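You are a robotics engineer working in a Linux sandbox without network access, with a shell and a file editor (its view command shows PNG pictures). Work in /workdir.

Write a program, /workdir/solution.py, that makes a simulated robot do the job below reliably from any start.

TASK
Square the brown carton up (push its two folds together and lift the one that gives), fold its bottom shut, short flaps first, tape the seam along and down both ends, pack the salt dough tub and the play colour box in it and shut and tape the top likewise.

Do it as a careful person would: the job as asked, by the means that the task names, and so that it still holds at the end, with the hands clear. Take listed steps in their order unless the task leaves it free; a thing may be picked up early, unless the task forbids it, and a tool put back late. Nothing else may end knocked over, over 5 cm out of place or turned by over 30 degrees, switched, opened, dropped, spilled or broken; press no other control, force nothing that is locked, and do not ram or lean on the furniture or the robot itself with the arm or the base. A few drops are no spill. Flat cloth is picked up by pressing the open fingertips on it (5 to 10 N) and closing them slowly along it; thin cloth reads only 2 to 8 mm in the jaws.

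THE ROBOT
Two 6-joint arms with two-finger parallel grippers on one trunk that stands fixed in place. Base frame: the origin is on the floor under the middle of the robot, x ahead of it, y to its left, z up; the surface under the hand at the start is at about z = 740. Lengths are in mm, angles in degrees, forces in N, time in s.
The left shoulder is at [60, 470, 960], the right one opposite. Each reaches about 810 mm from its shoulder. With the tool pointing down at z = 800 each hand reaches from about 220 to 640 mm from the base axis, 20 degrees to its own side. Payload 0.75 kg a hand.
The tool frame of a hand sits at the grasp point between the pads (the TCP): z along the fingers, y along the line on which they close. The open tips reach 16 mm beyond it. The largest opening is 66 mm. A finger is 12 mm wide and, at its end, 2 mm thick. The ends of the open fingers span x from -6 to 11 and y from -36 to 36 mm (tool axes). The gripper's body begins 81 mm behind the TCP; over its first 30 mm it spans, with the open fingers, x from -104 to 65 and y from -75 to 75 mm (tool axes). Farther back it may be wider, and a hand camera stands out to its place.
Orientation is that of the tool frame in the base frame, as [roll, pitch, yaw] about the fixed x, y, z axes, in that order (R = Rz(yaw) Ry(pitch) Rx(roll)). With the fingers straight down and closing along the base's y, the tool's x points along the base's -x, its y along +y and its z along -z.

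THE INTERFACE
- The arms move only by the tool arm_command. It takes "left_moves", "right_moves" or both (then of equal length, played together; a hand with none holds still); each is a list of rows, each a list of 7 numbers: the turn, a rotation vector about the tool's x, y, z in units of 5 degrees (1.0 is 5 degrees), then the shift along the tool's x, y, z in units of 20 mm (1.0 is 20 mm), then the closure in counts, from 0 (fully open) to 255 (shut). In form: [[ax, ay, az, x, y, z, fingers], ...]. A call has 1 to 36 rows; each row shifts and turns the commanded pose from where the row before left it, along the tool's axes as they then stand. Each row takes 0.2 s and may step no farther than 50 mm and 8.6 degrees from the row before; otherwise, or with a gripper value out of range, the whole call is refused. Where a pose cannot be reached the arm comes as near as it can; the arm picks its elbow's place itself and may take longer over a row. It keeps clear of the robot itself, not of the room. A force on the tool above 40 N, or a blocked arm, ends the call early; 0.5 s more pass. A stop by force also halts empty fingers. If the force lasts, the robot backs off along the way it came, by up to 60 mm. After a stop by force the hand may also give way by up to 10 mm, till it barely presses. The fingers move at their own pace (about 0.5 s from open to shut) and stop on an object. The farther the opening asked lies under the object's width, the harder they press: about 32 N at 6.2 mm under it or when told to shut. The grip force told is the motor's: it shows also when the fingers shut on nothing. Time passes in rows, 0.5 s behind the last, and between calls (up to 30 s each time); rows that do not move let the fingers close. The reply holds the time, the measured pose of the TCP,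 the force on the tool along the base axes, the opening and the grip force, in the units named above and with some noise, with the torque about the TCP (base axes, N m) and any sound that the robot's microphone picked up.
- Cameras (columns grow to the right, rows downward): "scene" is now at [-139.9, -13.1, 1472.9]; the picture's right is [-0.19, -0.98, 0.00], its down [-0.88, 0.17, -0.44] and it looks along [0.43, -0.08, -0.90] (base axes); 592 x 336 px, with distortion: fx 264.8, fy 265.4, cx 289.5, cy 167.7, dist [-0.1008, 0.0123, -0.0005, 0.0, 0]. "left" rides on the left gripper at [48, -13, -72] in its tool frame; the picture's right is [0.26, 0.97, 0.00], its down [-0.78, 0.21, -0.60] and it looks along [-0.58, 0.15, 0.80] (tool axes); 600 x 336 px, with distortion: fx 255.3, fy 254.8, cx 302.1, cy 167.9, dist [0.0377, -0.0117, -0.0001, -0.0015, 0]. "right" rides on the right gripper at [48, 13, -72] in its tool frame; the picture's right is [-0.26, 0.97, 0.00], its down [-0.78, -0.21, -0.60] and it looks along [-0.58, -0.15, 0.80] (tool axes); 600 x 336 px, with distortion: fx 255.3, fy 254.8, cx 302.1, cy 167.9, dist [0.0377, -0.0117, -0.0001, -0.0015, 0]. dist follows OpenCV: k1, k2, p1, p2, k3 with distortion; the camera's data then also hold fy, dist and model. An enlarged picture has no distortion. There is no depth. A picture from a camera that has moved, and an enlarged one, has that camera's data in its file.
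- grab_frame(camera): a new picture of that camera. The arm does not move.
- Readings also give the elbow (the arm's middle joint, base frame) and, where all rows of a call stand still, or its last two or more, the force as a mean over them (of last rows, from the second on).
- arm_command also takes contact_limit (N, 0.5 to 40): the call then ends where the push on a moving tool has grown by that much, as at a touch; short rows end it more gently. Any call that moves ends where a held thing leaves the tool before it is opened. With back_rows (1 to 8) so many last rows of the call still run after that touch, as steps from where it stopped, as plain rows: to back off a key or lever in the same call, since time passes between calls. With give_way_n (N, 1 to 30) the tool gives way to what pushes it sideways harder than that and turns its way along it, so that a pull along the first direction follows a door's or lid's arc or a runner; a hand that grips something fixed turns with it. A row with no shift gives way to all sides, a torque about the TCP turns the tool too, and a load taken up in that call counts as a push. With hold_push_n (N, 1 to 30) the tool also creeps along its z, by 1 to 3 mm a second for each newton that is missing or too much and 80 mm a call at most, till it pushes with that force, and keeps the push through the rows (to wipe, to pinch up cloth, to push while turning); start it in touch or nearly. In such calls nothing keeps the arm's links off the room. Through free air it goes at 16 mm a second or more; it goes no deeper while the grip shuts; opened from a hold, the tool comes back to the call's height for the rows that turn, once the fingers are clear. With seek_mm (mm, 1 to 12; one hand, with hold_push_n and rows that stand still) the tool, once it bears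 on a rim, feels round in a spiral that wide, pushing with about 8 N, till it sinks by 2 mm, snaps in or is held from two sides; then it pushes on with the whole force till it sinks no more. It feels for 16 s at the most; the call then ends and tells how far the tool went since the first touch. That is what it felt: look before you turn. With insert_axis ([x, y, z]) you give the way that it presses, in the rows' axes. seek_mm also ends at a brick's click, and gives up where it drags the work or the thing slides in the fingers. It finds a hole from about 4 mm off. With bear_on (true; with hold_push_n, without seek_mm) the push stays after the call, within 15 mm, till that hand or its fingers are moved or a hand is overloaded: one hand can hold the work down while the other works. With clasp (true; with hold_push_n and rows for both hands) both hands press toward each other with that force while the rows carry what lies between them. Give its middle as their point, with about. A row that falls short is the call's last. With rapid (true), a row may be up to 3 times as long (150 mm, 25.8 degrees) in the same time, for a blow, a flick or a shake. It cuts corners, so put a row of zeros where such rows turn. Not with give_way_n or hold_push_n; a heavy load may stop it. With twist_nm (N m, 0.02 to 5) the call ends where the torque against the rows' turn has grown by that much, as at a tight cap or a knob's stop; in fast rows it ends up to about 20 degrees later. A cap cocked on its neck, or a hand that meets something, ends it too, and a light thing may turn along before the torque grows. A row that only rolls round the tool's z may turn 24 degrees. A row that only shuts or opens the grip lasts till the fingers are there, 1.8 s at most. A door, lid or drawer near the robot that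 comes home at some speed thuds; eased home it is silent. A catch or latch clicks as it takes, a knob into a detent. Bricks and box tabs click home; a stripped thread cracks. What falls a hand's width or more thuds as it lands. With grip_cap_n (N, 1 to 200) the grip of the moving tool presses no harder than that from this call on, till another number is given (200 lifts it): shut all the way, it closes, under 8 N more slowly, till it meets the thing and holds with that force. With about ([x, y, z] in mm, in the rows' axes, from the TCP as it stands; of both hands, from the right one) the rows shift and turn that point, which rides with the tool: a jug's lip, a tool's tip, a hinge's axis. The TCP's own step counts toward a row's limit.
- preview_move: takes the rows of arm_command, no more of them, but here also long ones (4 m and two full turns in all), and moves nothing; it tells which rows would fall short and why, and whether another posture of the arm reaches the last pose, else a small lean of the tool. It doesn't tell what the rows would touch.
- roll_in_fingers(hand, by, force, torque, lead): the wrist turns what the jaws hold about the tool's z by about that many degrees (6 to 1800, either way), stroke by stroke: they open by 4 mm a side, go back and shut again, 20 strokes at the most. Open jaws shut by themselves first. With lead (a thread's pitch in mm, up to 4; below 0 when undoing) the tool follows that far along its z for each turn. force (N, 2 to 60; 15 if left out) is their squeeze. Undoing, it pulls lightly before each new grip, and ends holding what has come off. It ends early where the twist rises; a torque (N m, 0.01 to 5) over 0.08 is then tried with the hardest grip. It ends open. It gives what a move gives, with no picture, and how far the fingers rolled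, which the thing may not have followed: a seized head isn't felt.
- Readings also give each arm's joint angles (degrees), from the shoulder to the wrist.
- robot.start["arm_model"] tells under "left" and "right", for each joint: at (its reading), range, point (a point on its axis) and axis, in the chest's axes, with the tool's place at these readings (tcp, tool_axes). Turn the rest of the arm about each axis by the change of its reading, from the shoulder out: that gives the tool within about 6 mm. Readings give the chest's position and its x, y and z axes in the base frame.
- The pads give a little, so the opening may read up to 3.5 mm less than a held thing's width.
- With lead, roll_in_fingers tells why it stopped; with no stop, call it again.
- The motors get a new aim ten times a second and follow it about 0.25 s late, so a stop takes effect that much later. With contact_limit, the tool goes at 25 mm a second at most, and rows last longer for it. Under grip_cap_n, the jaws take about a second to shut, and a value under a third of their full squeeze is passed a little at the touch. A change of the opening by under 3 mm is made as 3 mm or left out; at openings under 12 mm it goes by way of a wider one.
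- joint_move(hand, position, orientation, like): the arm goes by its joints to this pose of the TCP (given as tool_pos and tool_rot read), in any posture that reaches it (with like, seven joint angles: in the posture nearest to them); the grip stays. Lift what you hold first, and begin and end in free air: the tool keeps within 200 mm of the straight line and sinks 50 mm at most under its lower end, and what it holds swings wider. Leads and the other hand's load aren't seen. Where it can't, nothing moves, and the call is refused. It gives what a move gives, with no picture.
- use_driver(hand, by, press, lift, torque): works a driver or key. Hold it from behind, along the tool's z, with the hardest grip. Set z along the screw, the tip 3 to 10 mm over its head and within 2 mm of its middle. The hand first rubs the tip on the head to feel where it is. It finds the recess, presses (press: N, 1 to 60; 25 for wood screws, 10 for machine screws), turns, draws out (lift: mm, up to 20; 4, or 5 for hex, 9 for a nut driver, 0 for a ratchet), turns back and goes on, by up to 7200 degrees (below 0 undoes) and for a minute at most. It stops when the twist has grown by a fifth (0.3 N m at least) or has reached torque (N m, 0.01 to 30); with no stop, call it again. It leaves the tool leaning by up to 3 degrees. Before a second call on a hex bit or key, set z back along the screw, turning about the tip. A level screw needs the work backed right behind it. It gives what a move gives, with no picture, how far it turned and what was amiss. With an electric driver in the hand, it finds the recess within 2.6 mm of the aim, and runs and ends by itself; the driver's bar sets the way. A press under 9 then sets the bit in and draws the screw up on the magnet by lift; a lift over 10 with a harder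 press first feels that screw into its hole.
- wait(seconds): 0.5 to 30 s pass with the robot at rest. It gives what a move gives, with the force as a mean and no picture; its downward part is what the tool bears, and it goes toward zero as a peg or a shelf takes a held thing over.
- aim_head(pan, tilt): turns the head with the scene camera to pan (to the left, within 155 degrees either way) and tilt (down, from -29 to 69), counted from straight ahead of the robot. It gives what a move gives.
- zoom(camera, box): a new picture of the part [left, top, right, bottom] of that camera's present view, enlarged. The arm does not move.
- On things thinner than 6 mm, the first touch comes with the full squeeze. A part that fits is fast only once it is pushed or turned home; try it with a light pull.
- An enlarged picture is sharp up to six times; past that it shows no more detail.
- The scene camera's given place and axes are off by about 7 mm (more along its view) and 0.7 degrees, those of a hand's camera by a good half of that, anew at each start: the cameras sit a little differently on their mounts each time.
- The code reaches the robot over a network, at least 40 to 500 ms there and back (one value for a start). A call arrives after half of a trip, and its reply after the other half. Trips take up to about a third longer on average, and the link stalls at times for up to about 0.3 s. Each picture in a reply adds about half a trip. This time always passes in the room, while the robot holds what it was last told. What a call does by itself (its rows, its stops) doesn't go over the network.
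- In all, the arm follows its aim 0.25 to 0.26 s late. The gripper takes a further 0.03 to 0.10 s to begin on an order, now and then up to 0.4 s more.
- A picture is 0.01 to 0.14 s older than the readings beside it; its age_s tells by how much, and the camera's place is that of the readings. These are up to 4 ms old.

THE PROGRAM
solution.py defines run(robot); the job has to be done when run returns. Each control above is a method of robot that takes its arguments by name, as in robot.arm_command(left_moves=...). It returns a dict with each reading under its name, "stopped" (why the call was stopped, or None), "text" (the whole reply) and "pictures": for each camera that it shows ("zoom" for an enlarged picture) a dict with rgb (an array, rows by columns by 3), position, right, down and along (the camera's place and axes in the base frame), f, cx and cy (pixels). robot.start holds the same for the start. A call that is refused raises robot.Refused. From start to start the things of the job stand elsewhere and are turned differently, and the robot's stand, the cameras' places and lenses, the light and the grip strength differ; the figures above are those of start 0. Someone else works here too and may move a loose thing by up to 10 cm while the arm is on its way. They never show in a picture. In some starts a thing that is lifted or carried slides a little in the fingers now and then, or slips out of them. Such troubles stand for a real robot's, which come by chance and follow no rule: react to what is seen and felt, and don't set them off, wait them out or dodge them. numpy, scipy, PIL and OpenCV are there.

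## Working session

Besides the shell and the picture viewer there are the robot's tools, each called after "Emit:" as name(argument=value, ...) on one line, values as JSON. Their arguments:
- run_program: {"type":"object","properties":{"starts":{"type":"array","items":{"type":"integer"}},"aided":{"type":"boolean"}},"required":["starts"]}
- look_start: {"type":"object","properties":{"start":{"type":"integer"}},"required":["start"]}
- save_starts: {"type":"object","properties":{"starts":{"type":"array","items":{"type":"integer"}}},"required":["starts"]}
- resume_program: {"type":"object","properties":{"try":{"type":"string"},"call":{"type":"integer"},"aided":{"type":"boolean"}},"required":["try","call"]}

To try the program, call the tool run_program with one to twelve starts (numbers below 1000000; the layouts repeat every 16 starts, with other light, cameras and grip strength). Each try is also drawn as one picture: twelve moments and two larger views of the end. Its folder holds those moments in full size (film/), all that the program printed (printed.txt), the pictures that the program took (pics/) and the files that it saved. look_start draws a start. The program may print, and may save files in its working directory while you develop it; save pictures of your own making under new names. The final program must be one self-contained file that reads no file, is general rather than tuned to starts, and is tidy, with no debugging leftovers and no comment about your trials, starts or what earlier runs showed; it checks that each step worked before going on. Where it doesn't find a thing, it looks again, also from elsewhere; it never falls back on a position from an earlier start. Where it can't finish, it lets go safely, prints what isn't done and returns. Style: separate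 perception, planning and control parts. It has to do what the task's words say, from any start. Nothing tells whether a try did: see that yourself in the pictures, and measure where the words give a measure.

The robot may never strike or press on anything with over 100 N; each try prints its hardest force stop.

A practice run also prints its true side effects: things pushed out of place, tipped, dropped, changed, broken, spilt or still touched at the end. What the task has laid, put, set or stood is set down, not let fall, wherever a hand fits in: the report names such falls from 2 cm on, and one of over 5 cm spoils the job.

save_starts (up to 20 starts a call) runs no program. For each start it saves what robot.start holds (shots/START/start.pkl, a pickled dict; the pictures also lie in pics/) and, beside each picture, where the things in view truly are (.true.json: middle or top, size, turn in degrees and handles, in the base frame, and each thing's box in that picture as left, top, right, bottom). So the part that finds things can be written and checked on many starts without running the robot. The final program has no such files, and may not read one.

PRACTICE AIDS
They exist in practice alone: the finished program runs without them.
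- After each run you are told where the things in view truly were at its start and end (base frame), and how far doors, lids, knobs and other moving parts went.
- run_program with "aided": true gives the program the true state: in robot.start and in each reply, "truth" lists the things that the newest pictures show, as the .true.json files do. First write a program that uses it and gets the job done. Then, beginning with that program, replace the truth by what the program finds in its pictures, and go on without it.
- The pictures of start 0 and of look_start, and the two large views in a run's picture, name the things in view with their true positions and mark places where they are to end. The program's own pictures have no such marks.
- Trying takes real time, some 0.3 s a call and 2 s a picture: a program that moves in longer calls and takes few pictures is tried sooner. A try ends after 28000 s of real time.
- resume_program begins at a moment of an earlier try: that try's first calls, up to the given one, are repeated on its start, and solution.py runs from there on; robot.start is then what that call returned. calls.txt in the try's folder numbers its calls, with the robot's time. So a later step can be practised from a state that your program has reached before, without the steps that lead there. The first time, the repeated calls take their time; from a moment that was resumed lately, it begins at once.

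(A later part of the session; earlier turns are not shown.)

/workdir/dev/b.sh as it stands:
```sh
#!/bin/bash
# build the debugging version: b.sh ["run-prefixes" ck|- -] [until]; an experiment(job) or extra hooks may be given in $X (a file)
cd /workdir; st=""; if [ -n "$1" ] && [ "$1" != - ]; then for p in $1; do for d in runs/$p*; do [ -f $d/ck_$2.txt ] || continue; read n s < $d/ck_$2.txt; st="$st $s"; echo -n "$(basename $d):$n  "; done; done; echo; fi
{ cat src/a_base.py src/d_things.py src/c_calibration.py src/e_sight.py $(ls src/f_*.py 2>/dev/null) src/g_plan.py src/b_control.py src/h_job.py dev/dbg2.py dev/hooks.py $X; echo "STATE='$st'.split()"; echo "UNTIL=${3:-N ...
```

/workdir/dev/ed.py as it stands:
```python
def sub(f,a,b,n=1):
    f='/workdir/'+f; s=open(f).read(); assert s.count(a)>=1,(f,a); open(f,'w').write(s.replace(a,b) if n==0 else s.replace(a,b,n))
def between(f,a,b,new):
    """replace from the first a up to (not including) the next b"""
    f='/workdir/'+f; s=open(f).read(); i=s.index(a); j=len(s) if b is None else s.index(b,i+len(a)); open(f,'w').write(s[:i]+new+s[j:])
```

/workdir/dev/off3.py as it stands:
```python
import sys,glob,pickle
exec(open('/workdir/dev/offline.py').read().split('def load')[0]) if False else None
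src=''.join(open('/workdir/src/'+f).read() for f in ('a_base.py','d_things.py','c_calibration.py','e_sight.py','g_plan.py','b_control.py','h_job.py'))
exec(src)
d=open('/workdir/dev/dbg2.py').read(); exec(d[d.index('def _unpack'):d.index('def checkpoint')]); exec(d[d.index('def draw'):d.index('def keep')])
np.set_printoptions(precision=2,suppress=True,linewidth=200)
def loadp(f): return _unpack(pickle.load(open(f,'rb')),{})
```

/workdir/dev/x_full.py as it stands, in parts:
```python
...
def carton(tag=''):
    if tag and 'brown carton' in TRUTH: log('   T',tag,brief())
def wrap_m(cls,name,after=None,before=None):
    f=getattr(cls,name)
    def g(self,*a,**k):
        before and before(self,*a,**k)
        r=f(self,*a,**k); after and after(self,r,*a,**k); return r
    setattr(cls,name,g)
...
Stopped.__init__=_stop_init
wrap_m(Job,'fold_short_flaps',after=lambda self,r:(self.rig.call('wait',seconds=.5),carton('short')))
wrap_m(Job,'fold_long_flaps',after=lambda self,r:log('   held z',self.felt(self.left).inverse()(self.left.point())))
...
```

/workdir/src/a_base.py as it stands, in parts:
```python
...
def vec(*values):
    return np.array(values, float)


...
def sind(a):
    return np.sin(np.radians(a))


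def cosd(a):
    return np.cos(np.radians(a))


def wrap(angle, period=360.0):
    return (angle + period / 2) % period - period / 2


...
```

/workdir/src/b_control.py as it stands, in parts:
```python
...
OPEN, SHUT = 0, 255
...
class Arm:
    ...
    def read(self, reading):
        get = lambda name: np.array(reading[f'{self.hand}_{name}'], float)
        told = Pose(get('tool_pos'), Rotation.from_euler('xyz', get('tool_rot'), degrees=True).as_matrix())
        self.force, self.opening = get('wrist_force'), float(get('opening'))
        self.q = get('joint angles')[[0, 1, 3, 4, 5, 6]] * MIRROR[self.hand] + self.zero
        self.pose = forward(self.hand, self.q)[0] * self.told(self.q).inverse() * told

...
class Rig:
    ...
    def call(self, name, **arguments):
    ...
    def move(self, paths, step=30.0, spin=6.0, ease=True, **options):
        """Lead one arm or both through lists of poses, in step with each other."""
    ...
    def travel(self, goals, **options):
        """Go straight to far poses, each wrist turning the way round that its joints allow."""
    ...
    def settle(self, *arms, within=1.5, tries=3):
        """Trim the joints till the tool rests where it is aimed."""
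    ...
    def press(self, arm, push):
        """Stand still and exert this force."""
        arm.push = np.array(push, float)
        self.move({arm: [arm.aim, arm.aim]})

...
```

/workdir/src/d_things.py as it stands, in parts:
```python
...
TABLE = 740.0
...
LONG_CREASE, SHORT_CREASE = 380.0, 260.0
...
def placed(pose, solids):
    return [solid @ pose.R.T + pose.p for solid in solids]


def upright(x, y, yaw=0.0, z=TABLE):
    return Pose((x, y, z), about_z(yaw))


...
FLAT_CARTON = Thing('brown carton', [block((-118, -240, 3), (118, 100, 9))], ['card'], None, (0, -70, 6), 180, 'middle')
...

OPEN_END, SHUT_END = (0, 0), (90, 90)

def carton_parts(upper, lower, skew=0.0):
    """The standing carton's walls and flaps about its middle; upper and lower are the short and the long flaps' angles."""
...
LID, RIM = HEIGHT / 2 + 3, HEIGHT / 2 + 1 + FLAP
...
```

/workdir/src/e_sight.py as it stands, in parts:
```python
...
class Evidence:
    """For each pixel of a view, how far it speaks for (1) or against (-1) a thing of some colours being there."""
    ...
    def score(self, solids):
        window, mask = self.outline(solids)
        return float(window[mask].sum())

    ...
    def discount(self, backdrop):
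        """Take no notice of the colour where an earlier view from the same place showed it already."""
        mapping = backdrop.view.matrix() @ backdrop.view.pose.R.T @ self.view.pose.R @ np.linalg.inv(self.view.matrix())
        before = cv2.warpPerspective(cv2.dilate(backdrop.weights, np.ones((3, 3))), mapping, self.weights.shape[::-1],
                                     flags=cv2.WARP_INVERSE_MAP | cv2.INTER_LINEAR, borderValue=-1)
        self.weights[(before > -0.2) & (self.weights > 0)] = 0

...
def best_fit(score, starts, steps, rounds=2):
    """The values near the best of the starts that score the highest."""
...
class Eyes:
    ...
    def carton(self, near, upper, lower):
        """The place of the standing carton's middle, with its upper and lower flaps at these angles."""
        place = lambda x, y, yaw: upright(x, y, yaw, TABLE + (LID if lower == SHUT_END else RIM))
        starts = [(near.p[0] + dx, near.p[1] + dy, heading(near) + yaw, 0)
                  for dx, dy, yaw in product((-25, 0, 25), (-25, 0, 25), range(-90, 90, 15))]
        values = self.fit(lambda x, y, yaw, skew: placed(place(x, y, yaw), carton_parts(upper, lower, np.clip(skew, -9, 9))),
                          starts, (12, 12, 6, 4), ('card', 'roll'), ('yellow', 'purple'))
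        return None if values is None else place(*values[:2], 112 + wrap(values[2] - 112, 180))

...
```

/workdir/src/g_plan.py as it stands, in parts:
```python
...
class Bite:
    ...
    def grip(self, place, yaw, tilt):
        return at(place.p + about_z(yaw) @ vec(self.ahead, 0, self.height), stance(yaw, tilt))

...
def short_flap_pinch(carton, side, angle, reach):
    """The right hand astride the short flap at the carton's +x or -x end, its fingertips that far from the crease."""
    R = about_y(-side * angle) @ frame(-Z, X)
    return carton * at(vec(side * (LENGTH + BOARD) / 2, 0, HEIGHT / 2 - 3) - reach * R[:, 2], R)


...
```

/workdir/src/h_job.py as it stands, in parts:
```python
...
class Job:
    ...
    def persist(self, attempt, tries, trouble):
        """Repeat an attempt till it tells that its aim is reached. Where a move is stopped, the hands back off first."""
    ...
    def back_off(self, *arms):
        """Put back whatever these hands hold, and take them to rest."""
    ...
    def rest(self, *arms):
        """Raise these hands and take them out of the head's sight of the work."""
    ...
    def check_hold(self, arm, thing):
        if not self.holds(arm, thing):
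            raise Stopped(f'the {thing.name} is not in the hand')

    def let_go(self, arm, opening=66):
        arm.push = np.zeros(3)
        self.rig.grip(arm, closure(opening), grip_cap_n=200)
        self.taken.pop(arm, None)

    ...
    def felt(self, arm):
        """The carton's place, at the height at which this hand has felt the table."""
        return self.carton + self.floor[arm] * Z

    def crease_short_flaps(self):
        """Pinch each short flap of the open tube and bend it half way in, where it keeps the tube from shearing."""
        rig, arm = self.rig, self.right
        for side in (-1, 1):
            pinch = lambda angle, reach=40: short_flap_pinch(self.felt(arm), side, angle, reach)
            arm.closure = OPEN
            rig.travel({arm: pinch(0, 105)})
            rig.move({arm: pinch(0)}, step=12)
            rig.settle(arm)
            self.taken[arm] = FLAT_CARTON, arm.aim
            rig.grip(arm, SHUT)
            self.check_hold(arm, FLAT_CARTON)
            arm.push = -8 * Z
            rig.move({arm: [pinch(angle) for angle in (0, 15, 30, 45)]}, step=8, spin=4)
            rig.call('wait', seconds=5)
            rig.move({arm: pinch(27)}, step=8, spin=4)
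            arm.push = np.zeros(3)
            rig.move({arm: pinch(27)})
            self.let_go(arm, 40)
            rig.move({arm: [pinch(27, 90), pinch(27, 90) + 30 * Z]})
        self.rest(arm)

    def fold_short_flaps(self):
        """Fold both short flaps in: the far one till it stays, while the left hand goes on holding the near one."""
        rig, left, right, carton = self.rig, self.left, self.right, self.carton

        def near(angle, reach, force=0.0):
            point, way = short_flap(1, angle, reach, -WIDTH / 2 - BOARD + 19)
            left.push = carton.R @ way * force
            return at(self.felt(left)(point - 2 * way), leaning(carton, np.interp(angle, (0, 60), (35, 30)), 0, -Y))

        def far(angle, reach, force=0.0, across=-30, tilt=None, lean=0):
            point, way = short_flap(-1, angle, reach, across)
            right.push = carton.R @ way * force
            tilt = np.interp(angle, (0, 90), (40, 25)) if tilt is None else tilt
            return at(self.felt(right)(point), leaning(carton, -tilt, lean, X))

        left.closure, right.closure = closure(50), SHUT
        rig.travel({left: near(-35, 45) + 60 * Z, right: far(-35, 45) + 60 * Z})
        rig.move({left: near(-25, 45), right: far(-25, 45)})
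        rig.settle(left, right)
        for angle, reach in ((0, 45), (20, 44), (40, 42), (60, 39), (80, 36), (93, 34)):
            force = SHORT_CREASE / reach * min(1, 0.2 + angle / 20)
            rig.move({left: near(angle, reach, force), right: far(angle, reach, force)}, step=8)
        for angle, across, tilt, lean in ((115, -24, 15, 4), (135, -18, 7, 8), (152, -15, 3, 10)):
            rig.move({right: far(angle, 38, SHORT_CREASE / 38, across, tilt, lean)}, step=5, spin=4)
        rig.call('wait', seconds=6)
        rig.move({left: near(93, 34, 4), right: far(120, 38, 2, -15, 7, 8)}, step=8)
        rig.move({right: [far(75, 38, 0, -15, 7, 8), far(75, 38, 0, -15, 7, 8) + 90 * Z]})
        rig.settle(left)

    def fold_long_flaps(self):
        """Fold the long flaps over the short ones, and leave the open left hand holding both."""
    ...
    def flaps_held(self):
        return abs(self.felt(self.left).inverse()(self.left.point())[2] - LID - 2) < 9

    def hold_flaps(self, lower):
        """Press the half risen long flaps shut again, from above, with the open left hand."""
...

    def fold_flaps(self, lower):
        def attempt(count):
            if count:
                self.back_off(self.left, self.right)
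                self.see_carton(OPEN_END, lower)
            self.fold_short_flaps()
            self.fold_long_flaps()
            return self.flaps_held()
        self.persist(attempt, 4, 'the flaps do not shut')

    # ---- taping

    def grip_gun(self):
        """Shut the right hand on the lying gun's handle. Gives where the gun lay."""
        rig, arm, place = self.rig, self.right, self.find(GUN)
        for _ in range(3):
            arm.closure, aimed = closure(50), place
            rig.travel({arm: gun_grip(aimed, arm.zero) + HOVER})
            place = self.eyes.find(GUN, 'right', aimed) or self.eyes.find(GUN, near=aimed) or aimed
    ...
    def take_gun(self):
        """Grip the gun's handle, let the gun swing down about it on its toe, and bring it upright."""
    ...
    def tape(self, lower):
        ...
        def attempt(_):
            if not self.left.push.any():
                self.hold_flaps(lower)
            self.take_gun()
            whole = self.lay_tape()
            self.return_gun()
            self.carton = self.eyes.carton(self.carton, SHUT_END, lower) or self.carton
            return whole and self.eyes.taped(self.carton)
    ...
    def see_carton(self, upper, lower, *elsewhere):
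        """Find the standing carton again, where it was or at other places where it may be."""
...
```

View /workdir/view/m.png

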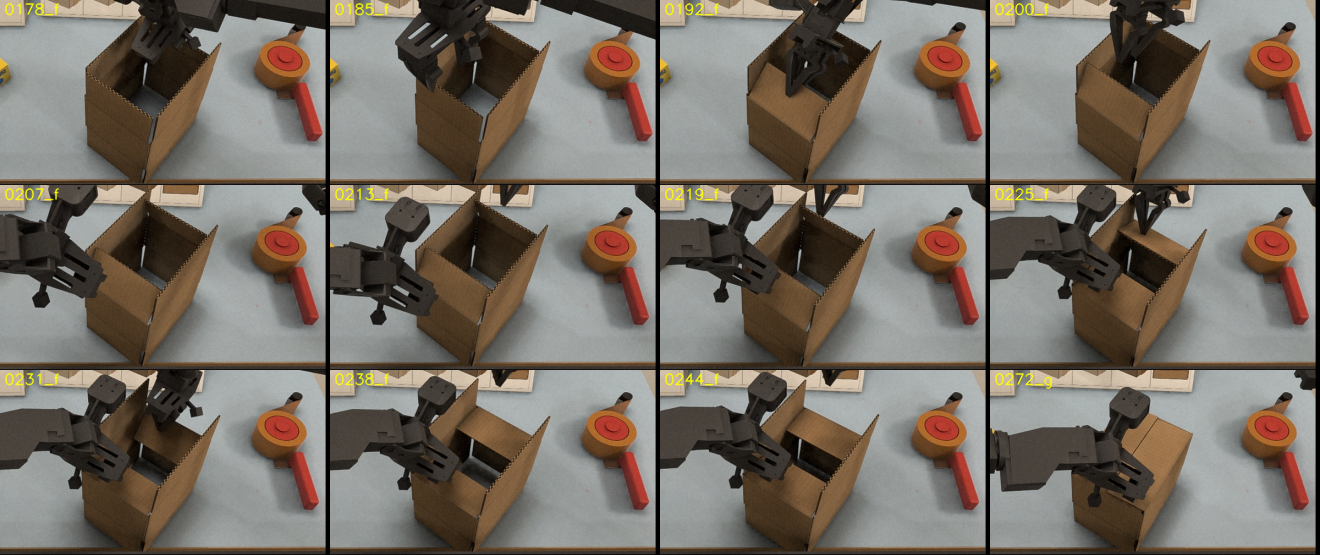

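```bash
cd /workdir && cat > /tmp/t.py <<'EOF'
exec(open('/workdir/dev/off3.py').read())
import glob
from multiprocessing import Pool
def tb(T):
    g=lambda n:np.array(T['brown carton '+n]['centre'] if n else T['brown carton']['centre'])
    yaw=T['brown carton']['yaw']; a=vec(cosd(yaw),sind(yaw),0); a*=np.sign(a[1])
    walls=[n for n in T if n.endswith(' wall')]
    ins=T.get('brown carton inside top')
    f=g(''); b=np.cross(Z,a); side=np.sign((np.mean([T[n]['centre'] for n in walls],0)-f)@b)
    return f+side*b*71.75,np.degrees(np.arctan2(a[1],a[0])),side
def one(f):
    v,t,b,T,r=loadp(f)
    if r is None: return None
    c,h,side=tb(T); up=c[2]<820
    now=lambda n:T.get('brown carton '+n,{}).get('now',0)
    if up: upper,lower=((90,90) if now('front top flap')>60 else (0,0)),(90,90)
    else: upper,lower=((90,90) if now('front bottom flap')>60 else (24,0) if 15<now('left bottom flap')<40 else (0,0)),(0,0)
    ev=Evidence(v,t['scene'],('card','roll'),('yellow','purple')); ev.discount(b)
    z=TABLE+(LID if up else RIM); out=[]
    for sk in (None,2.6,-2.6,0):
        sh=lambda x,y,yaw,s=0: placed(upright(x,y,yaw,z),carton_parts(upper,lower,np.clip(s,-9,9) if sk is None else sk))
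        st=[tuple(r[:3])+((0,) if sk is None else ())]
        q=best_fit(lambda q:ev.score(sh(*q)),st,(12,12,6,4)[:len(st[0])],3)
        out.append('%4.0f %4.0f %5.1f'%(q[0]-c[0],q[1]-c[1],wrap(q[2]-h,180))+(' s%4.1f'%q[3] if sk is None else ''))
    return f[5:-11]+f" {'U' if up else 'D'}{upper[0]:2d} h{h:4.0f} lw{now('left wall'):3.0f} sd{side:+.0f} | "+' | '.join(out)
fs=sorted(glob.glob('runs/118_start[012]/*_carton.pkl'))
fs=[f for f in fs if int(f.split('/')[-1][:4])<720]+sorted(glob.glob('runs/12[2345]*/*_carton.pkl'))+['runs/118_start3/0167_carton.pkl']
with Pool(8) as p:
    for l in p.map(one,fs):
        if l: print(l)
EOF
nproc; time python3 /tmp/t.py
```

```text
2
118_start0/0166 D 0 h 136 lw 88 sd-1 |   -5   -1   0.8 s 5.4 |   -6   -2   1.3 |   -4   -3   4.6 |   -6   -3   0.9
118_start0/0283 D90 h 138 lw 88 sd-1 |   -7   -1   2.0 s 5.4 |   -6   -2   2.5 |   -4   -3   2.5 |   -5   -4   2.0
118_start0/0287 D90 h 138 lw 88 sd-1 |   -7   -1   1.7 s 4.9 |   -7   -2   1.6 |   -4   -4   4.0 |   -5   -3   2.4
118_start0/0310 D90 h  92 lw 88 sd-1 |   -8   -3  -0.2 s 2.3 |   -8   -3  -0.3 |   -7   -2  -4.3 |   -8   -2  -1.9
118_start0/0338 U 0 h  91 lw 88 sd+1 |   -9   -2  -0.8 s-0.1 |   -9   -3   1.6 |   -9   -1  -2.1 |   -8   -2  -0.7
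118_start0/0340 U 0 h  91 lw 88 sd+1 |   -8   -1  -0.8 s-0.3 |   -9   -3   1.7 |   -7   -2  -2.7 |   -9   -1  -0.4
118_start0/0342 U 0 h  91 lw 88 sd+1 |   -8   -1  -1.0 s-0.7 |   -9   -2   1.8 |   -9   -1  -2.6 |   -9   -1  -0.7
118_start0/0364 U 0 h  88 lw 88 sd+1 |   -8   -4  -0.9 s-2.9 |   -9   -4   2.1 |   -8   -3  -0.9 |   -8   -5   1.0
118_start0/0372 U 0 h  88 lw 88 sd+1 |   -7   -3  -1.4 s-3.4 |   -8   -4   2.9 |   -8   -4  -0.8 |   -7   -4   0.8
118_start0/0386 U 0 h  88 lw 88 sd+1 |   -8   -3  -1.2 s-2.8 |   -8   -4   2.4 |   -8   -4  -0.2 |   -8   -4   1.0
118_start0/0389 U 0 h  88 lw 88 sd+1 |   -8   -3  -1.0 s-3.1 |   -8   -5   2.1 |   -7   -3  -0.9 |   -8   -4   0.8
118_start0/0398 U 0 h  88 lw 88 sd+1 |   -8   -3  -1.3 s-3.2 |   -7   -5   2.9 |   -8   -4  -1.2 |   -8   -4   1.0
118_start0/0414 U 0 h  88 lw 88 sd+1 |   -8   -3  -1.2 s-2.7 |   -8   -4   2.1 |   -8   -4  -0.4 |   -7   -4   0.8
118_start0/0417 U 0 h  88 lw 88 sd+1 |   -8   -2  -1.3 s-3.3 |   -7   -5   2.9 |   -8   -4  -0.4 |   -8   -4   0.8
118_start0/0446 U 0 h 132 lw 88 sd+1 |   -7   -1   1.3 s 1.4 |   -8   -1   1.2 |   -6   -2   1.0 |   -7   -2   1.2
118_start0/0473 U 0 h 134 lw 88 sd+1 |   -8   -0   1.2 s 0.4 |   -8   -0   0.9 |   -8   -2   0.8 |   -8   -1   1.4
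118_start0/0585 U90 h 134 lw 88 sd+1 |   -8   -1   0.3 s 0.1 |   -7   -2   0.9 |   -7   -2   0.0 |   -8   -1   0.9
118_start1/0165 D 0 h 135 lw 87 sd-1 |   -5   -2   1.0 s 5.5 |   -6   -3   0.3 |   -3   -5   5.1 |   -6   -2   0.1
118_start1/0281 D90 h 136 lw 88 sd-1 |   -7   -2   1.8 s 5.5 |   -5   -3   3.0 |   -5   -4   3.5 |   -4   -4   3.3
118_start1/0285 D90 h 136 lw 88 sd-1 |   -7   -2   1.6 s 6.2 |   -4   -4   2.6 |   -4   -5   3.9 |   -4   -4   4.2
118_start1/0306 D90 h  92 lw 88 sd-1 |   -9   -3   0.5 s 5.2 |   -9   -4  -1.3 |   -8   -4  -4.5 |   -9   -4  -2.7
118_start1/0334 U 0 h  91 lw 88 sd+1 |  -10   -2   0.3 s 0.8 |  -11   -1   1.6 |  -10   -1  -1.6 |   -9   -2  -0.3
118_start1/0336 U 0 h  91 lw 88 sd+1 |  -11   -1  -0.4 s 0.2 |  -11   -2   1.7 |  -10   -0  -1.5 |  -11   -1  -0.3
118_start1/0338 U 0 h  91 lw 88 sd+1 |  -10   -2  -0.4 s 0.2 |  -11   -2   1.2 |  -10   -0  -1.2 |  -10   -1  -0.2
118_start1/0370 U 0 h  88 lw 88 sd+1 |   -9   -3  -0.5 s-2.8 |   -8   -4   3.5 |  -10   -3  -0.2 |   -9   -4   1.1
118_start1/0379 U 0 h  88 lw 88 sd+1 |  -10   -3  -0.8 s-2.6 |   -9   -5   3.3 |  -10   -4   0.1 |   -9   -4   1.0
118_start1/0392 U 0 h  88 lw 88 sd+1 |  -10   -3  -1.5 s-3.3 |   -8   -5   3.5 |  -10   -3  -0.5 |  -10   -3   1.2
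118_start1/0395 U 0 h  88 lw 88 sd+1 |  -10   -4  -0.8 s-3.0 |   -9   -5   3.5 |  -10   -3  -0.4 |  -10   -4   0.9
118_start1/0405 U 0 h  88 lw 88 sd+1 |  -10   -4  -0.8 s-3.1 |   -9   -5   3.5 |  -10   -4  -0.2 |  -10   -4   1.3
118_start1/0417 U 0 h  87 lw 88 sd+1 |  -10   -3  -1.4 s-4.2 |   -9   -6   4.3 |  -11   -5  -0.1 |  -11   -4   1.2
118_start1/0420 U 0 h  87 lw 88 sd+1 |  -10   -4  -1.0 s-3.6 |   -9   -6   3.7 |  -10   -4   0.1 |  -10   -5   1.4
118_start1/0450 U 0 h 131 lw 88 sd+1 |   -8   -3   2.2 s 0.9 |   -8   -3   1.8 |   -7   -5   4.3 |   -8   -3   2.7
118_start1/0476 U 0 h 133 lw 88 sd+1 |  -10   -2   2.0 s 1.0 |   -9   -2   1.8 |   -8   -5   2.0 |  -10   -2   2.2
118_start1/0589 U90 h 135 lw 88 sd+1 |  -10   -2   0.9 s 0.2 |   -9   -2   1.9 |   -9   -4   0.7 |   -9   -2   0.8
118_start2/0209 D 0 h 134 lw 87 sd-1 |    5    3   1.2 s 3.6 |    5    3   0.9 |    7   -1   1.6 |    6    1   1.0
118_start2/0326 D90 h 138 lw 88 sd-1 |    5    2   1.4 s 3.5 |    5    2   1.9 |    7   -1   2.6 |    6    0   1.4
118_start2/0330 D90 h 138 lw 88 sd-1 |    6    3   1.5 s 4.9 |    5    3   1.4 |    7   -0   2.7 |    6    1   2.5
118_start2/0356 D90 h  92 lw 88 sd-1 |    1    1   0.6 s 2.7 |    1    1   0.6 |    1    2  -2.6 |    1    2  -0.5
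118_start2/0382 U 0 h  90 lw 88 sd+1 |   -6    1  -5.5 s-8.5 |   -5   -0   6.7 |  -11    1   1.6 |   -9   -0   3.9
118_start2/0384 U 0 h  90 lw 88 sd+1 |   -2    1  -2.2 s-5.5 |   -5    0   6.7 |    1    1   0.5 |   -5    0   4.4
118_start2/0386 U 0 h  90 lw 88 sd+1 |    2    1   0.1 s-2.9 |   -5   -0   6.6 |    1    1   0.7 |   -2    0   4.2
118_start2/0414 U 0 h  87 lw 87 sd+1 |    1    2   0.6 s-2.5 |   -0    1   4.1 |    1    2   0.7 |   -0    1   2.6
118_start2/0443 U 0 h  86 lw 87 sd+1 |    1    1  -0.6 s-3.6 |    1    0   4.6 |    1    1   0.8 |    1    0   2.7
118_start2/0453 U 0 h  86 lw 87 sd+1 |    1    1   0.1 s-3.5 |   -0   -0   4.6 |    1    1   0.5 |    1    0   3.2
118_start2/0465 U 0 h  86 lw 87 sd+1 |    1    2  -0.5 s-4.6 |    2    0   4.6 |    1    1   0.4 |    1    0   3.1
118_start2/0468 U 0 h  86 lw 87 sd+1 |    1    1  -0.5 s-4.0 |    1   -2   3.3 |    1    1   0.5 |    0    0   2.7
118_start2/0497 U 0 h  87 lw 87 sd+1 |   -0    3  -1.1 s-4.3 |    0   -1   2.0 |    0    1   0.2 |    0    1   2.5
118_start2/0506 U 0 h  87 lw 87 sd+1 |    0    2  -0.0 s-3.2 |    0   -1   1.9 |    1    1   0.3 |    0    1   2.4
118_start2/0522 U 0 h  87 lw 87 sd+1 |    0    2   0.0 s-4.0 |    2    1   4.2 |    1    2   0.3 |    2    1   2.8
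118_start2/0525 U 0 h  87 lw 87 sd+1 |    0    2  -0.9 s-4.0 |    0    1   4.7 |    1    2   0.6 |    1    1   2.7
118_start2/0554 U 0 h 131 lw 87 sd+1 |    2    4   2.7 s 0.6 |    2    3   2.7 |    4    3   2.4 |    2    4   2.4
118_start2/0581 U 0 h 132 lw 87 sd+1 |    4    2   2.5 s-1.2 |    3    3   2.0 |    5    2   2.0 |    3    3   2.4
118_start2/0699 U90 h 132 lw 87 sd+1 |    3    2   0.8 s-0.7 |    2    3   0.3 |    3    1   0.4 |    3    2   1.1
118_start2/0701 U90 h 132 lw 87 sd+1 |    3    3   0.9 s-1.5 |    3    2   0.9 |    2    1   0.3 |    3    3   0.8
122_start2/0722 U90 h 132 lw 87 sd+1 |    2    3   0.9 s-1.1 |    3    2   1.2 |    3    3   0.9 |    2    2   1.0
123_start2/0359 D90 h 137 lw 88 sd-1 |    4    3   2.2 s 3.2 |    4    2   2.6 |    7   -0   5.1 |    6    1   4.0
125_start3/0205 D24 h 142 lw 86 sd-1 |   -4   -4   2.5 s 8.2 |   -2   -7   4.5 |   -1   -8   6.3 |   -2   -7   4.9
118_start3/0167 D 0 h 136 lw 84 sd-1 |   -2   -6   1.6 s11.4 |   -2   -7   6.7 |   -0  -11   9.2 |   -1   -9   8.2
real	0m15.060s
user	0m28.473s
sys	0m0.407s
```

```bash
cd /workdir && python3 - <<'EOF'
import sys; sys.path.insert(0,'dev')
from ed import *
between('src/h_job.py','    def crease_short_flaps(self):','    def fold_short_flaps(self','''    def crease_short_flaps(self):
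        """Pinch each short flap of the open tube and bend it part way in, where it keeps the tube from shearing."""
        rig, arm = self.rig, self.right
        goal = self.stations.taping * upright(0, 0, -5, RIM)
        for side in (-1, 1):
            pinch = lambda angle, reach=40: short_flap_pinch(self.felt(arm), side, angle, reach)
            arm.closure = OPEN
            rig.travel({arm: pinch(0, 105)})
            rig.move({arm: pinch(0)}, step=12)
            rig.settle(arm)
            self.taken[arm] = FLAT_CARTON, arm.aim
            rig.grip(arm, SHUT)
            self.check_hold(arm, FLAT_CARTON)
            self.carton = goal
            rig.move({arm: pinch(0, 42)}, step=6, spin=2)
            arm.push = -8 * Z
            rig.move({arm: [pinch(angle) for angle in (0, 15, 30, 45)]}, step=8, spin=4)
            rig.call('wait', seconds=5)
            rig.move({arm: pinch(CREASED_END[0])}, step=8, spin=4)
            rig.press(arm, np.zeros(3))
            self.let_go(arm, 40)
            rig.move({arm: [pinch(CREASED_END[0], 90), pinch(CREASED_END[0], 90) + 30 * Z]})
        self.rest(arm)

''')
sub('src/h_job.py','def fold_short_flaps(self):','def fold_short_flaps(self, bent):')
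sub('src/h_job.py','''            force = SHORT_CREASE / reach * min(1, 0.2 + angle / 20)''','''            force = SHORT_CREASE / reach * np.clip(0.2 + (angle - bent) / 20, 0, 1)''')
sub('src/d_things.py','OPEN_END, SHUT_END = (0, 0), (90, 90)','OPEN_END, CREASED_END, SHUT_END = (0, 0), (25, 0), (90, 90)')
between('src/h_job.py','    def fold_flaps(self, lower):','    # ---- taping','''    def fold_flaps(self, lower):
        upper = CREASED_END if lower == OPEN_END else OPEN_END

        def attempt(count):
            if count:
                self.back_off(self.left, self.right)
            elif upper == CREASED_END:
                self.crease_short_flaps()
            self.see_carton(upper, lower)
            self.fold_short_flaps(upper[0])
            self.fold_long_flaps()
            return self.flaps_held()
        self.persist(attempt, 4, 'the flaps do not shut')

''')
sub('src/h_job.py','''                self.hold_flaps(lower)
            self.take_gun()''','''                self.hold_flaps(lower)
            self.carton = self.eyes.carton(self.carton, SHUT_END, lower) or self.carton
            self.take_gun()''')
sub('src/e_sight.py','np.clip(skew, -9, 9)','np.clip(skew, -14, 14)')
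sub('dev/x_full.py',"wrap_m(Job,'fold_short_flaps',after=lambda self,r:","wrap_m(Job,'fold_short_flaps',after=lambda self,r,*a:")
EOF
X=dev/x_full.py dev/b.sh - -
```

```text
(no output)
```

Emit:
run_program(starts=[3,4,5,6], aided=true)

```text
start 3: the program ran to its end; ended at 1074 s after 648 calls; force stops 0; side effects: none; picture: runs/126_start3/film.png
truly, at the start (base frame, mm): salt dough tub middle [433.0, 96.0, 771.0], turned 100.0 degrees; brown carton inside top [425.0, -122.0, 813.0], turned -77.0 degrees; play colour box middle [479.0, 200.0, 765.0], turned 19.0 degrees; pivot pin middle [443.0, 695.0, 780.0], turned 90.0 degrees; pin block middle [443.0, 695.0, 762.0], turned -90.0 degrees; catch dish middle [328.0, 690.0, 751.0], turned 90.0 degrees; brown carton left bottom flap middle [381.0, -102.0, 748.0], turned to 0.0 degrees (shut 90.0, open 0.0); brown carton front bottom flap middle [384.0, -132.0, 742.0], turned to 0.0 degrees (shut 90.0, open 0.0); press lever middle [456.0, 775.0, 756.0], turned -86.0 degrees; brown carton back bottom flap middle [416.0, -268.0, 751.0], turned to 0.0 degrees (shut 90.0, open 0.0); press stand middle [485.0, 565.0, 837.0], turned -90.0 degrees; brown carton left wall middle [459.0, -83.0, 748.0], turned to 2.0 degrees (shut 90.0, open 0.0); brown carton back wall middle [498.0, -249.0, 751.0], turned to 178.0 degrees (shut 90.0, open 0.0); brown carton left top flap middle [537.0, -65.0, 748.0], turned to 0.0 degrees (shut 90.0, open 0.0); brown carton front top flap middle [547.0, -94.0, 742.0], turned to 0.0 degrees (shut 90.0, open 0.0); star die middle [338.0, 440.0, 747.0], turned 90.0 degrees
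truly, at the end (base frame, mm): brown carton middle [455.0, -59.0, 790.0], turned -49.0 degrees; play colour box middle [415.0, -103.0, 770.0], turned 39.0 degrees; noodle die middle [328.0, 350.0, 747.0], turned 90.0 degrees; pin cap middle [423.0, 350.0, 749.0], turned 90.0 degrees; star die middle [338.0, 440.0, 747.0], turned 90.0 degrees; brown carton back top flap middle [348.0, -153.0, 874.0], turned to 1.4 degrees (shut 90.0, open 0.0); lever knob middle [433.0, 440.0, 757.0], turned 90.0 degrees; red tape gun middle [459.0, -443.0, 769.0], turned -9.0 degrees; press piston middle [528.0, 345.0, 777.0], turned 90.0 degrees; brown carton right top flap middle [446.0, -157.0, 844.0], turned to 73.8 degrees (shut 90.0, open 0.0); press barrel middle [538.0, 435.0, 775.0], turned 90.0 degrees; brown carton back wall middle [347.0, -154.0, 790.0], turned to 90.2 degrees (shut 90.0, open 0.0); brown carton right wall middle [468.0, -183.0, 790.0], turned to 89.8 degrees (shut 90.0, open 0.0); press stand middle [485.0, 565.0, 837.0], turned -90.0 degrees; brown carton right bottom flap middle [445.0, -156.0, 746.0], turned to 89.7 degrees (shut 90.0, open 0.0); brown carton front top flap middle [455.0, -59.0, 874.0], turned to -0.2 degrees (shut 90.0, open 0.0)
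truly, parts that move: brown carton left bottom flap turns from 90 (shut) to 0 (open) degrees: 0 at the start, -0.5 to 99.4 on the way, 89.7 at the end; brown carton front bottom flap turns from 90 (shut) to 0 (open) degrees: 0 at the start, -2 to 90.4 on the way, 89.9 at the end; brown carton back bottom flap turns from 90 (shut) to 0 (open) degrees: 0 at the start, -10.4 to 90.4 on the way, 89.9 at the end; brown carton left wall turns from 90 (shut) to 0 (open) degrees: 2 at the start, 2 to 135 on the way, 89.8 at the end; brown carton back wall turns from 90 (shut) to 0 (open) degrees: 178 at the start, 45 to 178 on the way, 90.2 at the end; brown carton left top flap turns from 90 (shut) to 0 (open) degrees: 0 at the start, 0 to 20.1 on the way, 7.1 at the end; brown carton front top flap turns from 90 (shut) to 0 (open) degrees: 0 at the start, -1.1 to 4.5 on the way, -0.2 at the end; brown carton back top flap turns from 90 (shut) to 0 (open) degrees: 0 at the start, -2.3 to 2.7 on the way, 1.4 at the end

start 4: the program ran to its end; ended at 1136 s after 711 calls; force stops 0; side effects: none; picture: runs/126_start4/film.png
truly, at the start (base frame, mm): brown carton middle [405.0, 51.0, 742.0], turned -97.0 degrees; salt dough tub middle [414.0, 315.0, 771.0], turned 116.0 degrees; brown carton inside top [363.0, 56.0, 813.0], turned -97.0 degrees; play colour box middle [372.0, 217.0, 765.0], turned -7.0 degrees; brown carton back bottom flap middle [304.0, -77.0, 751.0], turned to 0.0 degrees (shut 90.0, open 0.0); brown carton back wall middle [387.0, -88.0, 751.0], turned to 178.0 degrees (shut 90.0, open 0.0); brown carton back top flap middle [471.0, -99.0, 751.0], turned to 0.0 degrees (shut 90.0, open 0.0); brown carton front bottom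 flap middle [322.0, 61.0, 742.0], turned to 0.0 degrees (shut 90.0, open 0.0); brown carton left bottom flap middle [330.0, 91.0, 748.0], turned to 0.0 degrees (shut 90.0, open 0.0); brown carton left wall middle [409.0, 81.0, 748.0], turned to 2.0 degrees (shut 90.0, open 0.0); brown carton front top flap middle [488.0, 40.0, 742.0], turned to 0.0 degrees (shut 90.0, open 0.0); brown carton left top flap middle [488.0, 70.0, 748.0], turned to 0.0 degrees (shut 90.0, open 0.0); carton leaflet middle [625.0, -40.0, 873.0], turned -101.0 degrees; pin cap middle [373.0, 450.0, 749.0], turned 90.0 degrees; noodle die middle [278.0, 450.0, 747.0], turned 90.0 degrees; press piston middle [478.0, 445.0, 777.0], turned 90.0 degrees
truly, at the end (base frame, mm): brown carton middle [401.0, -65.0, 790.0], turned -48.0 degrees; play colour box middle [359.0, -116.0, 770.0], turned 39.0 degrees; pin cap middle [373.0, 450.0, 749.0], turned 90.0 degrees; noodle die middle [278.0, 450.0, 747.0], turned 90.0 degrees; press piston middle [478.0, 445.0, 777.0], turned 90.0 degrees; red tape gun middle [463.0, -372.0, 769.0], turned -4.0 degrees; brown carton right top flap middle [394.0, -165.0, 834.0], turned to 90.4 degrees (shut 90.0, open 0.0); brown carton back top flap middle [326.0, -142.0, 838.0], turned to 90.1 degrees (shut 90.0, open 0.0); brown carton right wall middle [419.0, -191.0, 790.0], turned to 87.3 degrees (shut 90.0, open 0.0); lever knob middle [383.0, 540.0, 757.0], turned 90.0 degrees; brown carton back wall middle [299.0, -166.0, 790.0], turned to 92.7 degrees (shut 90.0, open 0.0); star die middle [288.0, 540.0, 747.0], turned 90.0 degrees; press barrel middle [488.0, 535.0, 775.0], turned 90.0 degrees; brown carton front top flap middle [375.0, -89.0,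 838.0], turned to 90.4 degrees (shut 90.0, open 0.0); brown carton left top flap middle [306.0, -66.0, 834.0], turned to 90.0 degrees (shut 90.0, open 0.0); press stand middle [436.0, 665.0, 837.0], turned -90.0 degrees
truly, parts that move: brown carton back bottom flap turns from 90 (shut) to 0 (open) degrees: 0 at the start, -11 to 90.4 on the way, 90 at the end; brown carton back wall turns from 90 (shut) to 0 (open) degrees: 178 at the start, 45 to 178 on the way, 92.7 at the end; brown carton back top flap turns from 90 (shut) to 0 (open) degrees: 0 at the start, -3.4 to 90.3 on the way, 90.1 at the end; brown carton front bottom flap turns from 90 (shut) to 0 (open) degrees: 0 at the start, -1.8 to 90.4 on the way, 90 at the end; brown carton left bottom flap turns from 90 (shut) to 0 (open) degrees: 0 at the start, -0.6 to 101.8 on the way, 89.7 at the end; brown carton left wall turns from 90 (shut) to 0 (open) degrees: 2 at the start, 2 to 135 on the way, 87.3 at the end; brown carton front top flap turns from 90 (shut) to 0 (open) degrees: 0 at the start, -0.1 to 90.4 on the way, 90.4 at the end; brown carton left top flap turns from 90 (shut) to 0 (open) degrees: 0 at the start, 0 to 95.7 on the way, 90 at the end

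start 5: the program ran to its end; ended at 717 s after 544 calls; force stops 0; side effects: parcel back bottom is still touched; parcel front bottom is still touched; parcel gun is still touched; picture: runs/126_start5/film.png
truly, at the start (base frame, mm): brown carton middle [506.0, -174.0, 742.0], turned -85.0 degrees; salt dough tub middle [336.0, -3.0, 771.0], turned 124.0 degrees; brown carton inside top [464.0, -178.0, 813.0], turned -85.0 degrees; play colour box middle [523.0, 153.0, 765.0], turned -84.0 degrees; brown carton back bottom flap middle [435.0, -322.0, 751.0], turned to 0.0 degrees (shut 90.0, open 0.0); brown carton front bottom flap middle [422.0, -182.0, 742.0], turned to 0.0 degrees (shut 90.0, open 0.0); brown carton left bottom flap middle [423.0, -152.0, 748.0], turned to 0.0 degrees (shut 90.0, open 0.0); brown carton back wall middle [519.0, -314.0, 751.0], turned to 178.0 degrees (shut 90.0, open 0.0); brown carton left wall middle [503.0, -144.0, 748.0], turned to 2.0 degrees (shut 90.0, open 0.0); brown carton back top flap middle [602.0, -306.0, 751.0], turned to 0.0 degrees (shut 90.0, open 0.0); brown carton left top flap middle [582.0, -137.0, 748.0], turned to 0.0 degrees (shut 90.0, open 0.0); brown carton front top flap middle [589.0, -166.0, 742.0], turned to 0.0 degrees (shut 90.0, open 0.0); noodle die middle [328.0, 300.0, 747.0], turned 90.0 degrees; pin cap middle [423.0, 300.0, 749.0], turned 90.0 degrees; red tape gun middle [487.0, -513.0, 769.0], turned -3.0 degrees; press piston middle [528.0, 295.0, 777.0], turned 90.0 degrees
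truly, at the end (base frame, mm): brown carton middle [251.0, -76.0, 859.0], turned -57.0 degrees; salt dough tub middle [351.0, 226.0, 771.0], turned -112.0 degrees; brown carton inside top [311.0, -37.0, 901.0], turned -57.0 degrees; play colour box middle [484.0, 214.0, 765.0], turned 90.0 degrees; brown carton left bottom flap middle [275.0, 19.0, 903.0], turned to 90.0 degrees (shut 90.0, open 0.0); brown carton left wall middle [256.0, 49.0, 859.0], turned to 89.8 degrees (shut 90.0, open 0.0); brown carton front bottom flap middle [281.0, -56.0, 907.0], turned to 90.3 degrees (shut 90.0, open 0.0); brown carton back bottom flap middle [342.0, -18.0, 907.0], turned to 90.3 degrees (shut 90.0, open 0.0); brown carton right wall middle [366.0, -123.0, 859.0], turned to 89.8 degrees (shut 90.0, open 0.0); brown carton back wall middle [372.0, 2.0, 859.0], turned to 90.2 degrees (shut 90.0, open 0.0); brown carton right bottom flap middle [347.0, -93.0, 903.0], turned to 90.2 degrees (shut 90.0, open 0.0); brown carton left top flap middle [256.0, 49.0, 779.0], turned to 0.1 degrees (shut 90.0, open 0.0); red tape gun middle [432.0, -312.0, 789.0], turned -54.0 degrees; brown carton front top flap middle [251.0, -75.0, 775.0], turned to 1.3 degrees (shut 90.0, open 0.0); brown carton back top flap middle [372.0, 1.0, 775.0], turned to 0.3 degrees (shut 90.0, open 0.0); noodle die middle [328.0, 300.0, 747.0], turned 90.0 degrees
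truly, parts that move: brown carton back bottom flap turns from 90 (shut) to 0 (open) degrees: 0 at the start, -11.1 to 90.4 on the way, 90.3 at the end; brown carton front bottom flap turns from 90 (shut) to 0 (open) degrees: 0 at the start, -1.6 to 90.4 on the way, 90.3 at the end; brown carton left bottom flap turns from 90 (shut) to 0 (open) degrees: 0 at the start, -1.2 to 101.8 on the way, 90 at the end; brown carton back wall turns from 90 (shut) to 0 (open) degrees: 178 at the start, 45 to 178 on the way, 90.2 at the end; brown carton left wall turns from 90 (shut) to 0 (open) degrees: 2 at the start, 2 to 135 on the way, 89.8 at the end; brown carton back top flap turns from 90 (shut) to 0 (open) degrees: 0 at the start, -1 to 3.4 on the way, 0.3 at the end; brown carton left top flap turns from 90 (shut) to 0 (open) degrees: 0 at the start, 0 to 0.1 on the way, 0.1 at the end; brown carton front top flap turns from 90 (shut) to 0 (open) degrees: 0 at the start, -0.5 to 3.7 on the way, 1.3 at the end

start 6: the program ran to its end; ended at 478 s after 307 calls; force stops 0; side effects: parcel back bottom is still touched; parcel front bottom is still touched; picture: runs/126_start6/film.png
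truly, at the start (base frame, mm): brown carton middle [364.0, 16.0, 742.0], turned -81.0 degrees; salt dough tub middle [613.0, 196.0, 771.0], turned 31.0 degrees; brown carton inside top [323.0, 10.0, 813.0], turned -81.0 degrees; play colour box middle [430.0, 217.0, 765.0], turned 10.0 degrees; brown carton back bottom flap middle [303.0, -135.0, 751.0], turned to 0.0 degrees (shut 90.0, open 0.0); brown carton back wall middle [386.0, -122.0, 751.0], turned to 178.0 degrees (shut 90.0, open 0.0); brown carton back top flap middle [468.0, -110.0, 751.0], turned to 0.0 degrees (shut 90.0, open 0.0); brown carton front bottom flap middle [281.0, 3.0, 742.0], turned to 0.0 degrees (shut 90.0, open 0.0); brown carton left bottom flap middle [281.0, 34.0, 748.0], turned to 0.0 degrees (shut 90.0, open 0.0); brown carton left wall middle [360.0, 46.0, 748.0], turned to 2.0 degrees (shut 90.0, open 0.0); brown carton front top flap middle [447.0, 29.0, 742.0], turned to 0.0 degrees (shut 90.0, open 0.0); brown carton left top flap middle [439.0, 58.0, 748.0], turned to 0.0 degrees (shut 90.0, open 0.0); noodle die middle [378.0, 350.0, 747.0], turned 90.0 degrees; pin cap middle [473.0, 350.0, 749.0], turned 90.0 degrees; star die middle [388.0, 440.0, 747.0], turned 90.0 degrees; press piston middle [578.0, 345.0, 777.0], turned 90.0 degrees
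truly, at the end (base frame, mm): brown carton middle [302.0, -97.0, 859.0], turned -62.0 degrees; salt dough tub middle [613.0, 196.0, 771.0], turned 31.0 degrees; brown carton inside top [366.0, -63.0, 901.0], turned -62.0 degrees; play colour box middle [348.0, 242.0, 765.0], turned -91.0 degrees; brown carton left bottom flap middle [335.0, -6.0, 903.0], turned to 89.6 degrees (shut 90.0, open 0.0); brown carton front bottom flap middle [333.0, -81.0, 913.0], turned to 80.7 degrees (shut 90.0, open 0.0); brown carton left wall middle [318.0, 26.0, 859.0], turned to 89.1 degrees (shut 90.0, open 0.0); brown carton back bottom flap middle [399.0, -48.0, 907.0], turned to 89.7 degrees (shut 90.0, open 0.0); brown carton right bottom flap middle [398.0, -122.0, 903.0], turned to 90.6 degrees (shut 90.0, open 0.0); brown carton back wall middle [430.0, -31.0, 859.0], turned to 90.9 degrees (shut 90.0, open 0.0); brown carton left top flap middle [319.0, 26.0, 779.0], turned to 0.0 degrees (shut 90.0, open 0.0); brown carton front top flap middle [303.0, -97.0, 775.0], turned to -0.0 degrees (shut 90.0, open 0.0); brown carton right wall middle [414.0, -154.0, 859.0], turned to 89.1 degrees (shut 90.0, open 0.0); brown carton right top flap middle [414.0, -154.0, 779.0], turned to -0.0 degrees (shut 90.0, open 0.0); red tape gun middle [624.0, -364.0, 789.0], turned 137.0 degrees; noodle die middle [378.0, 350.0, 747.0], turned 90.0 degrees
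truly, parts that move: brown carton back bottom flap turns from 90 (shut) to 0 (open) degrees: 0 at the start, -10.3 to 90.3 on the way, 89.7 at the end; brown carton back wall turns from 90 (shut) to 0 (open) degrees: 178 at the start, 45 to 178 on the way, 90.9 at the end; brown carton back top flap turns from 90 (shut) to 0 (open) degrees: 0 at the start, -0.6 to 2.8 on the way, 1.3 at the end; brown carton front bottom flap turns from 90 (shut) to 0 (open) degrees: 0 at the start, -1.7 to 90.5 on the way, 80.7 at the end; brown carton left bottom flap turns from 90 (shut) to 0 (open) degrees: 0 at the start, -1.1 to 101.8 on the way, 89.6 at the end; brown carton left wall turns from 90 (shut) to 0 (open) degrees: 2 at the start, 2 to 135 on the way, 89.1 at the end; brown carton front top flap turns from 90 (shut) to 0 (open) degrees: 0 at the start, -1.2 to 2.2 on the way, -0 at the end; brown carton left top flap turns from 90 (shut) to 0 (open) degrees: 0 at the start, 0 to 0 on the way, 0 at the end
```

```bash
cd /workdir; grep -v -E 'heard: rip|see .* err|held tip|G true|^   T  ' runs/126_start3/log.txt | cut -c1-175 | sed -n '5,200p' | grep -v "fit carton" | tail -48
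```

```text
   T back [ 466 -113   13] bw=178 t0
== ck 3 call 93 t=132
== ck 4 call 110 t=160
   111 fit tube [410.4 -76.6   0.3  -7.7] ('true', array([411., -74.,   1.]))
   135 lift_fold 2 6 -> up
   152 fit tube [414.3 -80.2   1.8  95.5] ('true', array([415., -69.,   3.]))
== ck 5 call 153 t=230
== ck 6 call 171 t=264
   T short [ 332 -114  859  134]  t90
   held z [73.  14.4 54.3]
== ck 7 call 244 t=386
   ! 286 roll:1811 heard: snap
   310 lay_tape False [(0, 60)]
   ! 311 show_gun:1772 heard: snap
   394 lay_tape True []
   ! 395 show_gun:1772 heard: snap
   406 taped True
   T taped [ 299 -105  859  126]  t90
== ck 8 call 408 t=705
   462 taped False
   T taped [338 -94 790  92]  t90
== ck 9 call 464 t=792
   514 inside True (array([ 61. , -17.8, -11. ]), 0)
== ck 10 call 515 t=869
   540 inside True (array([ -8. , -12.6, -20. ]), 5)
== ck 11 call 541 t=910
== ck 12 call 598 t=998
   T short [ 369 -130  790  135] ltf=7 rtf=74 t90
   held z [77.7 -3.9 27.3]
   642 BACK OFF ('check_hold:1411', ('the salt dough tub is not in the hand',))
   T back [ 401 -106  790  131] ltf=7 rtf=74 t90
CRASH Failed('the carton is not to be seen standing') [('<lambda>', 2014), ('fold_flaps', 1727), ('persist', 1291), ('attempt', 1723), ('see_carton', 1957)]
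   T crash [ 401 -106  790  131] ltf=7 rtf=74 t90
```

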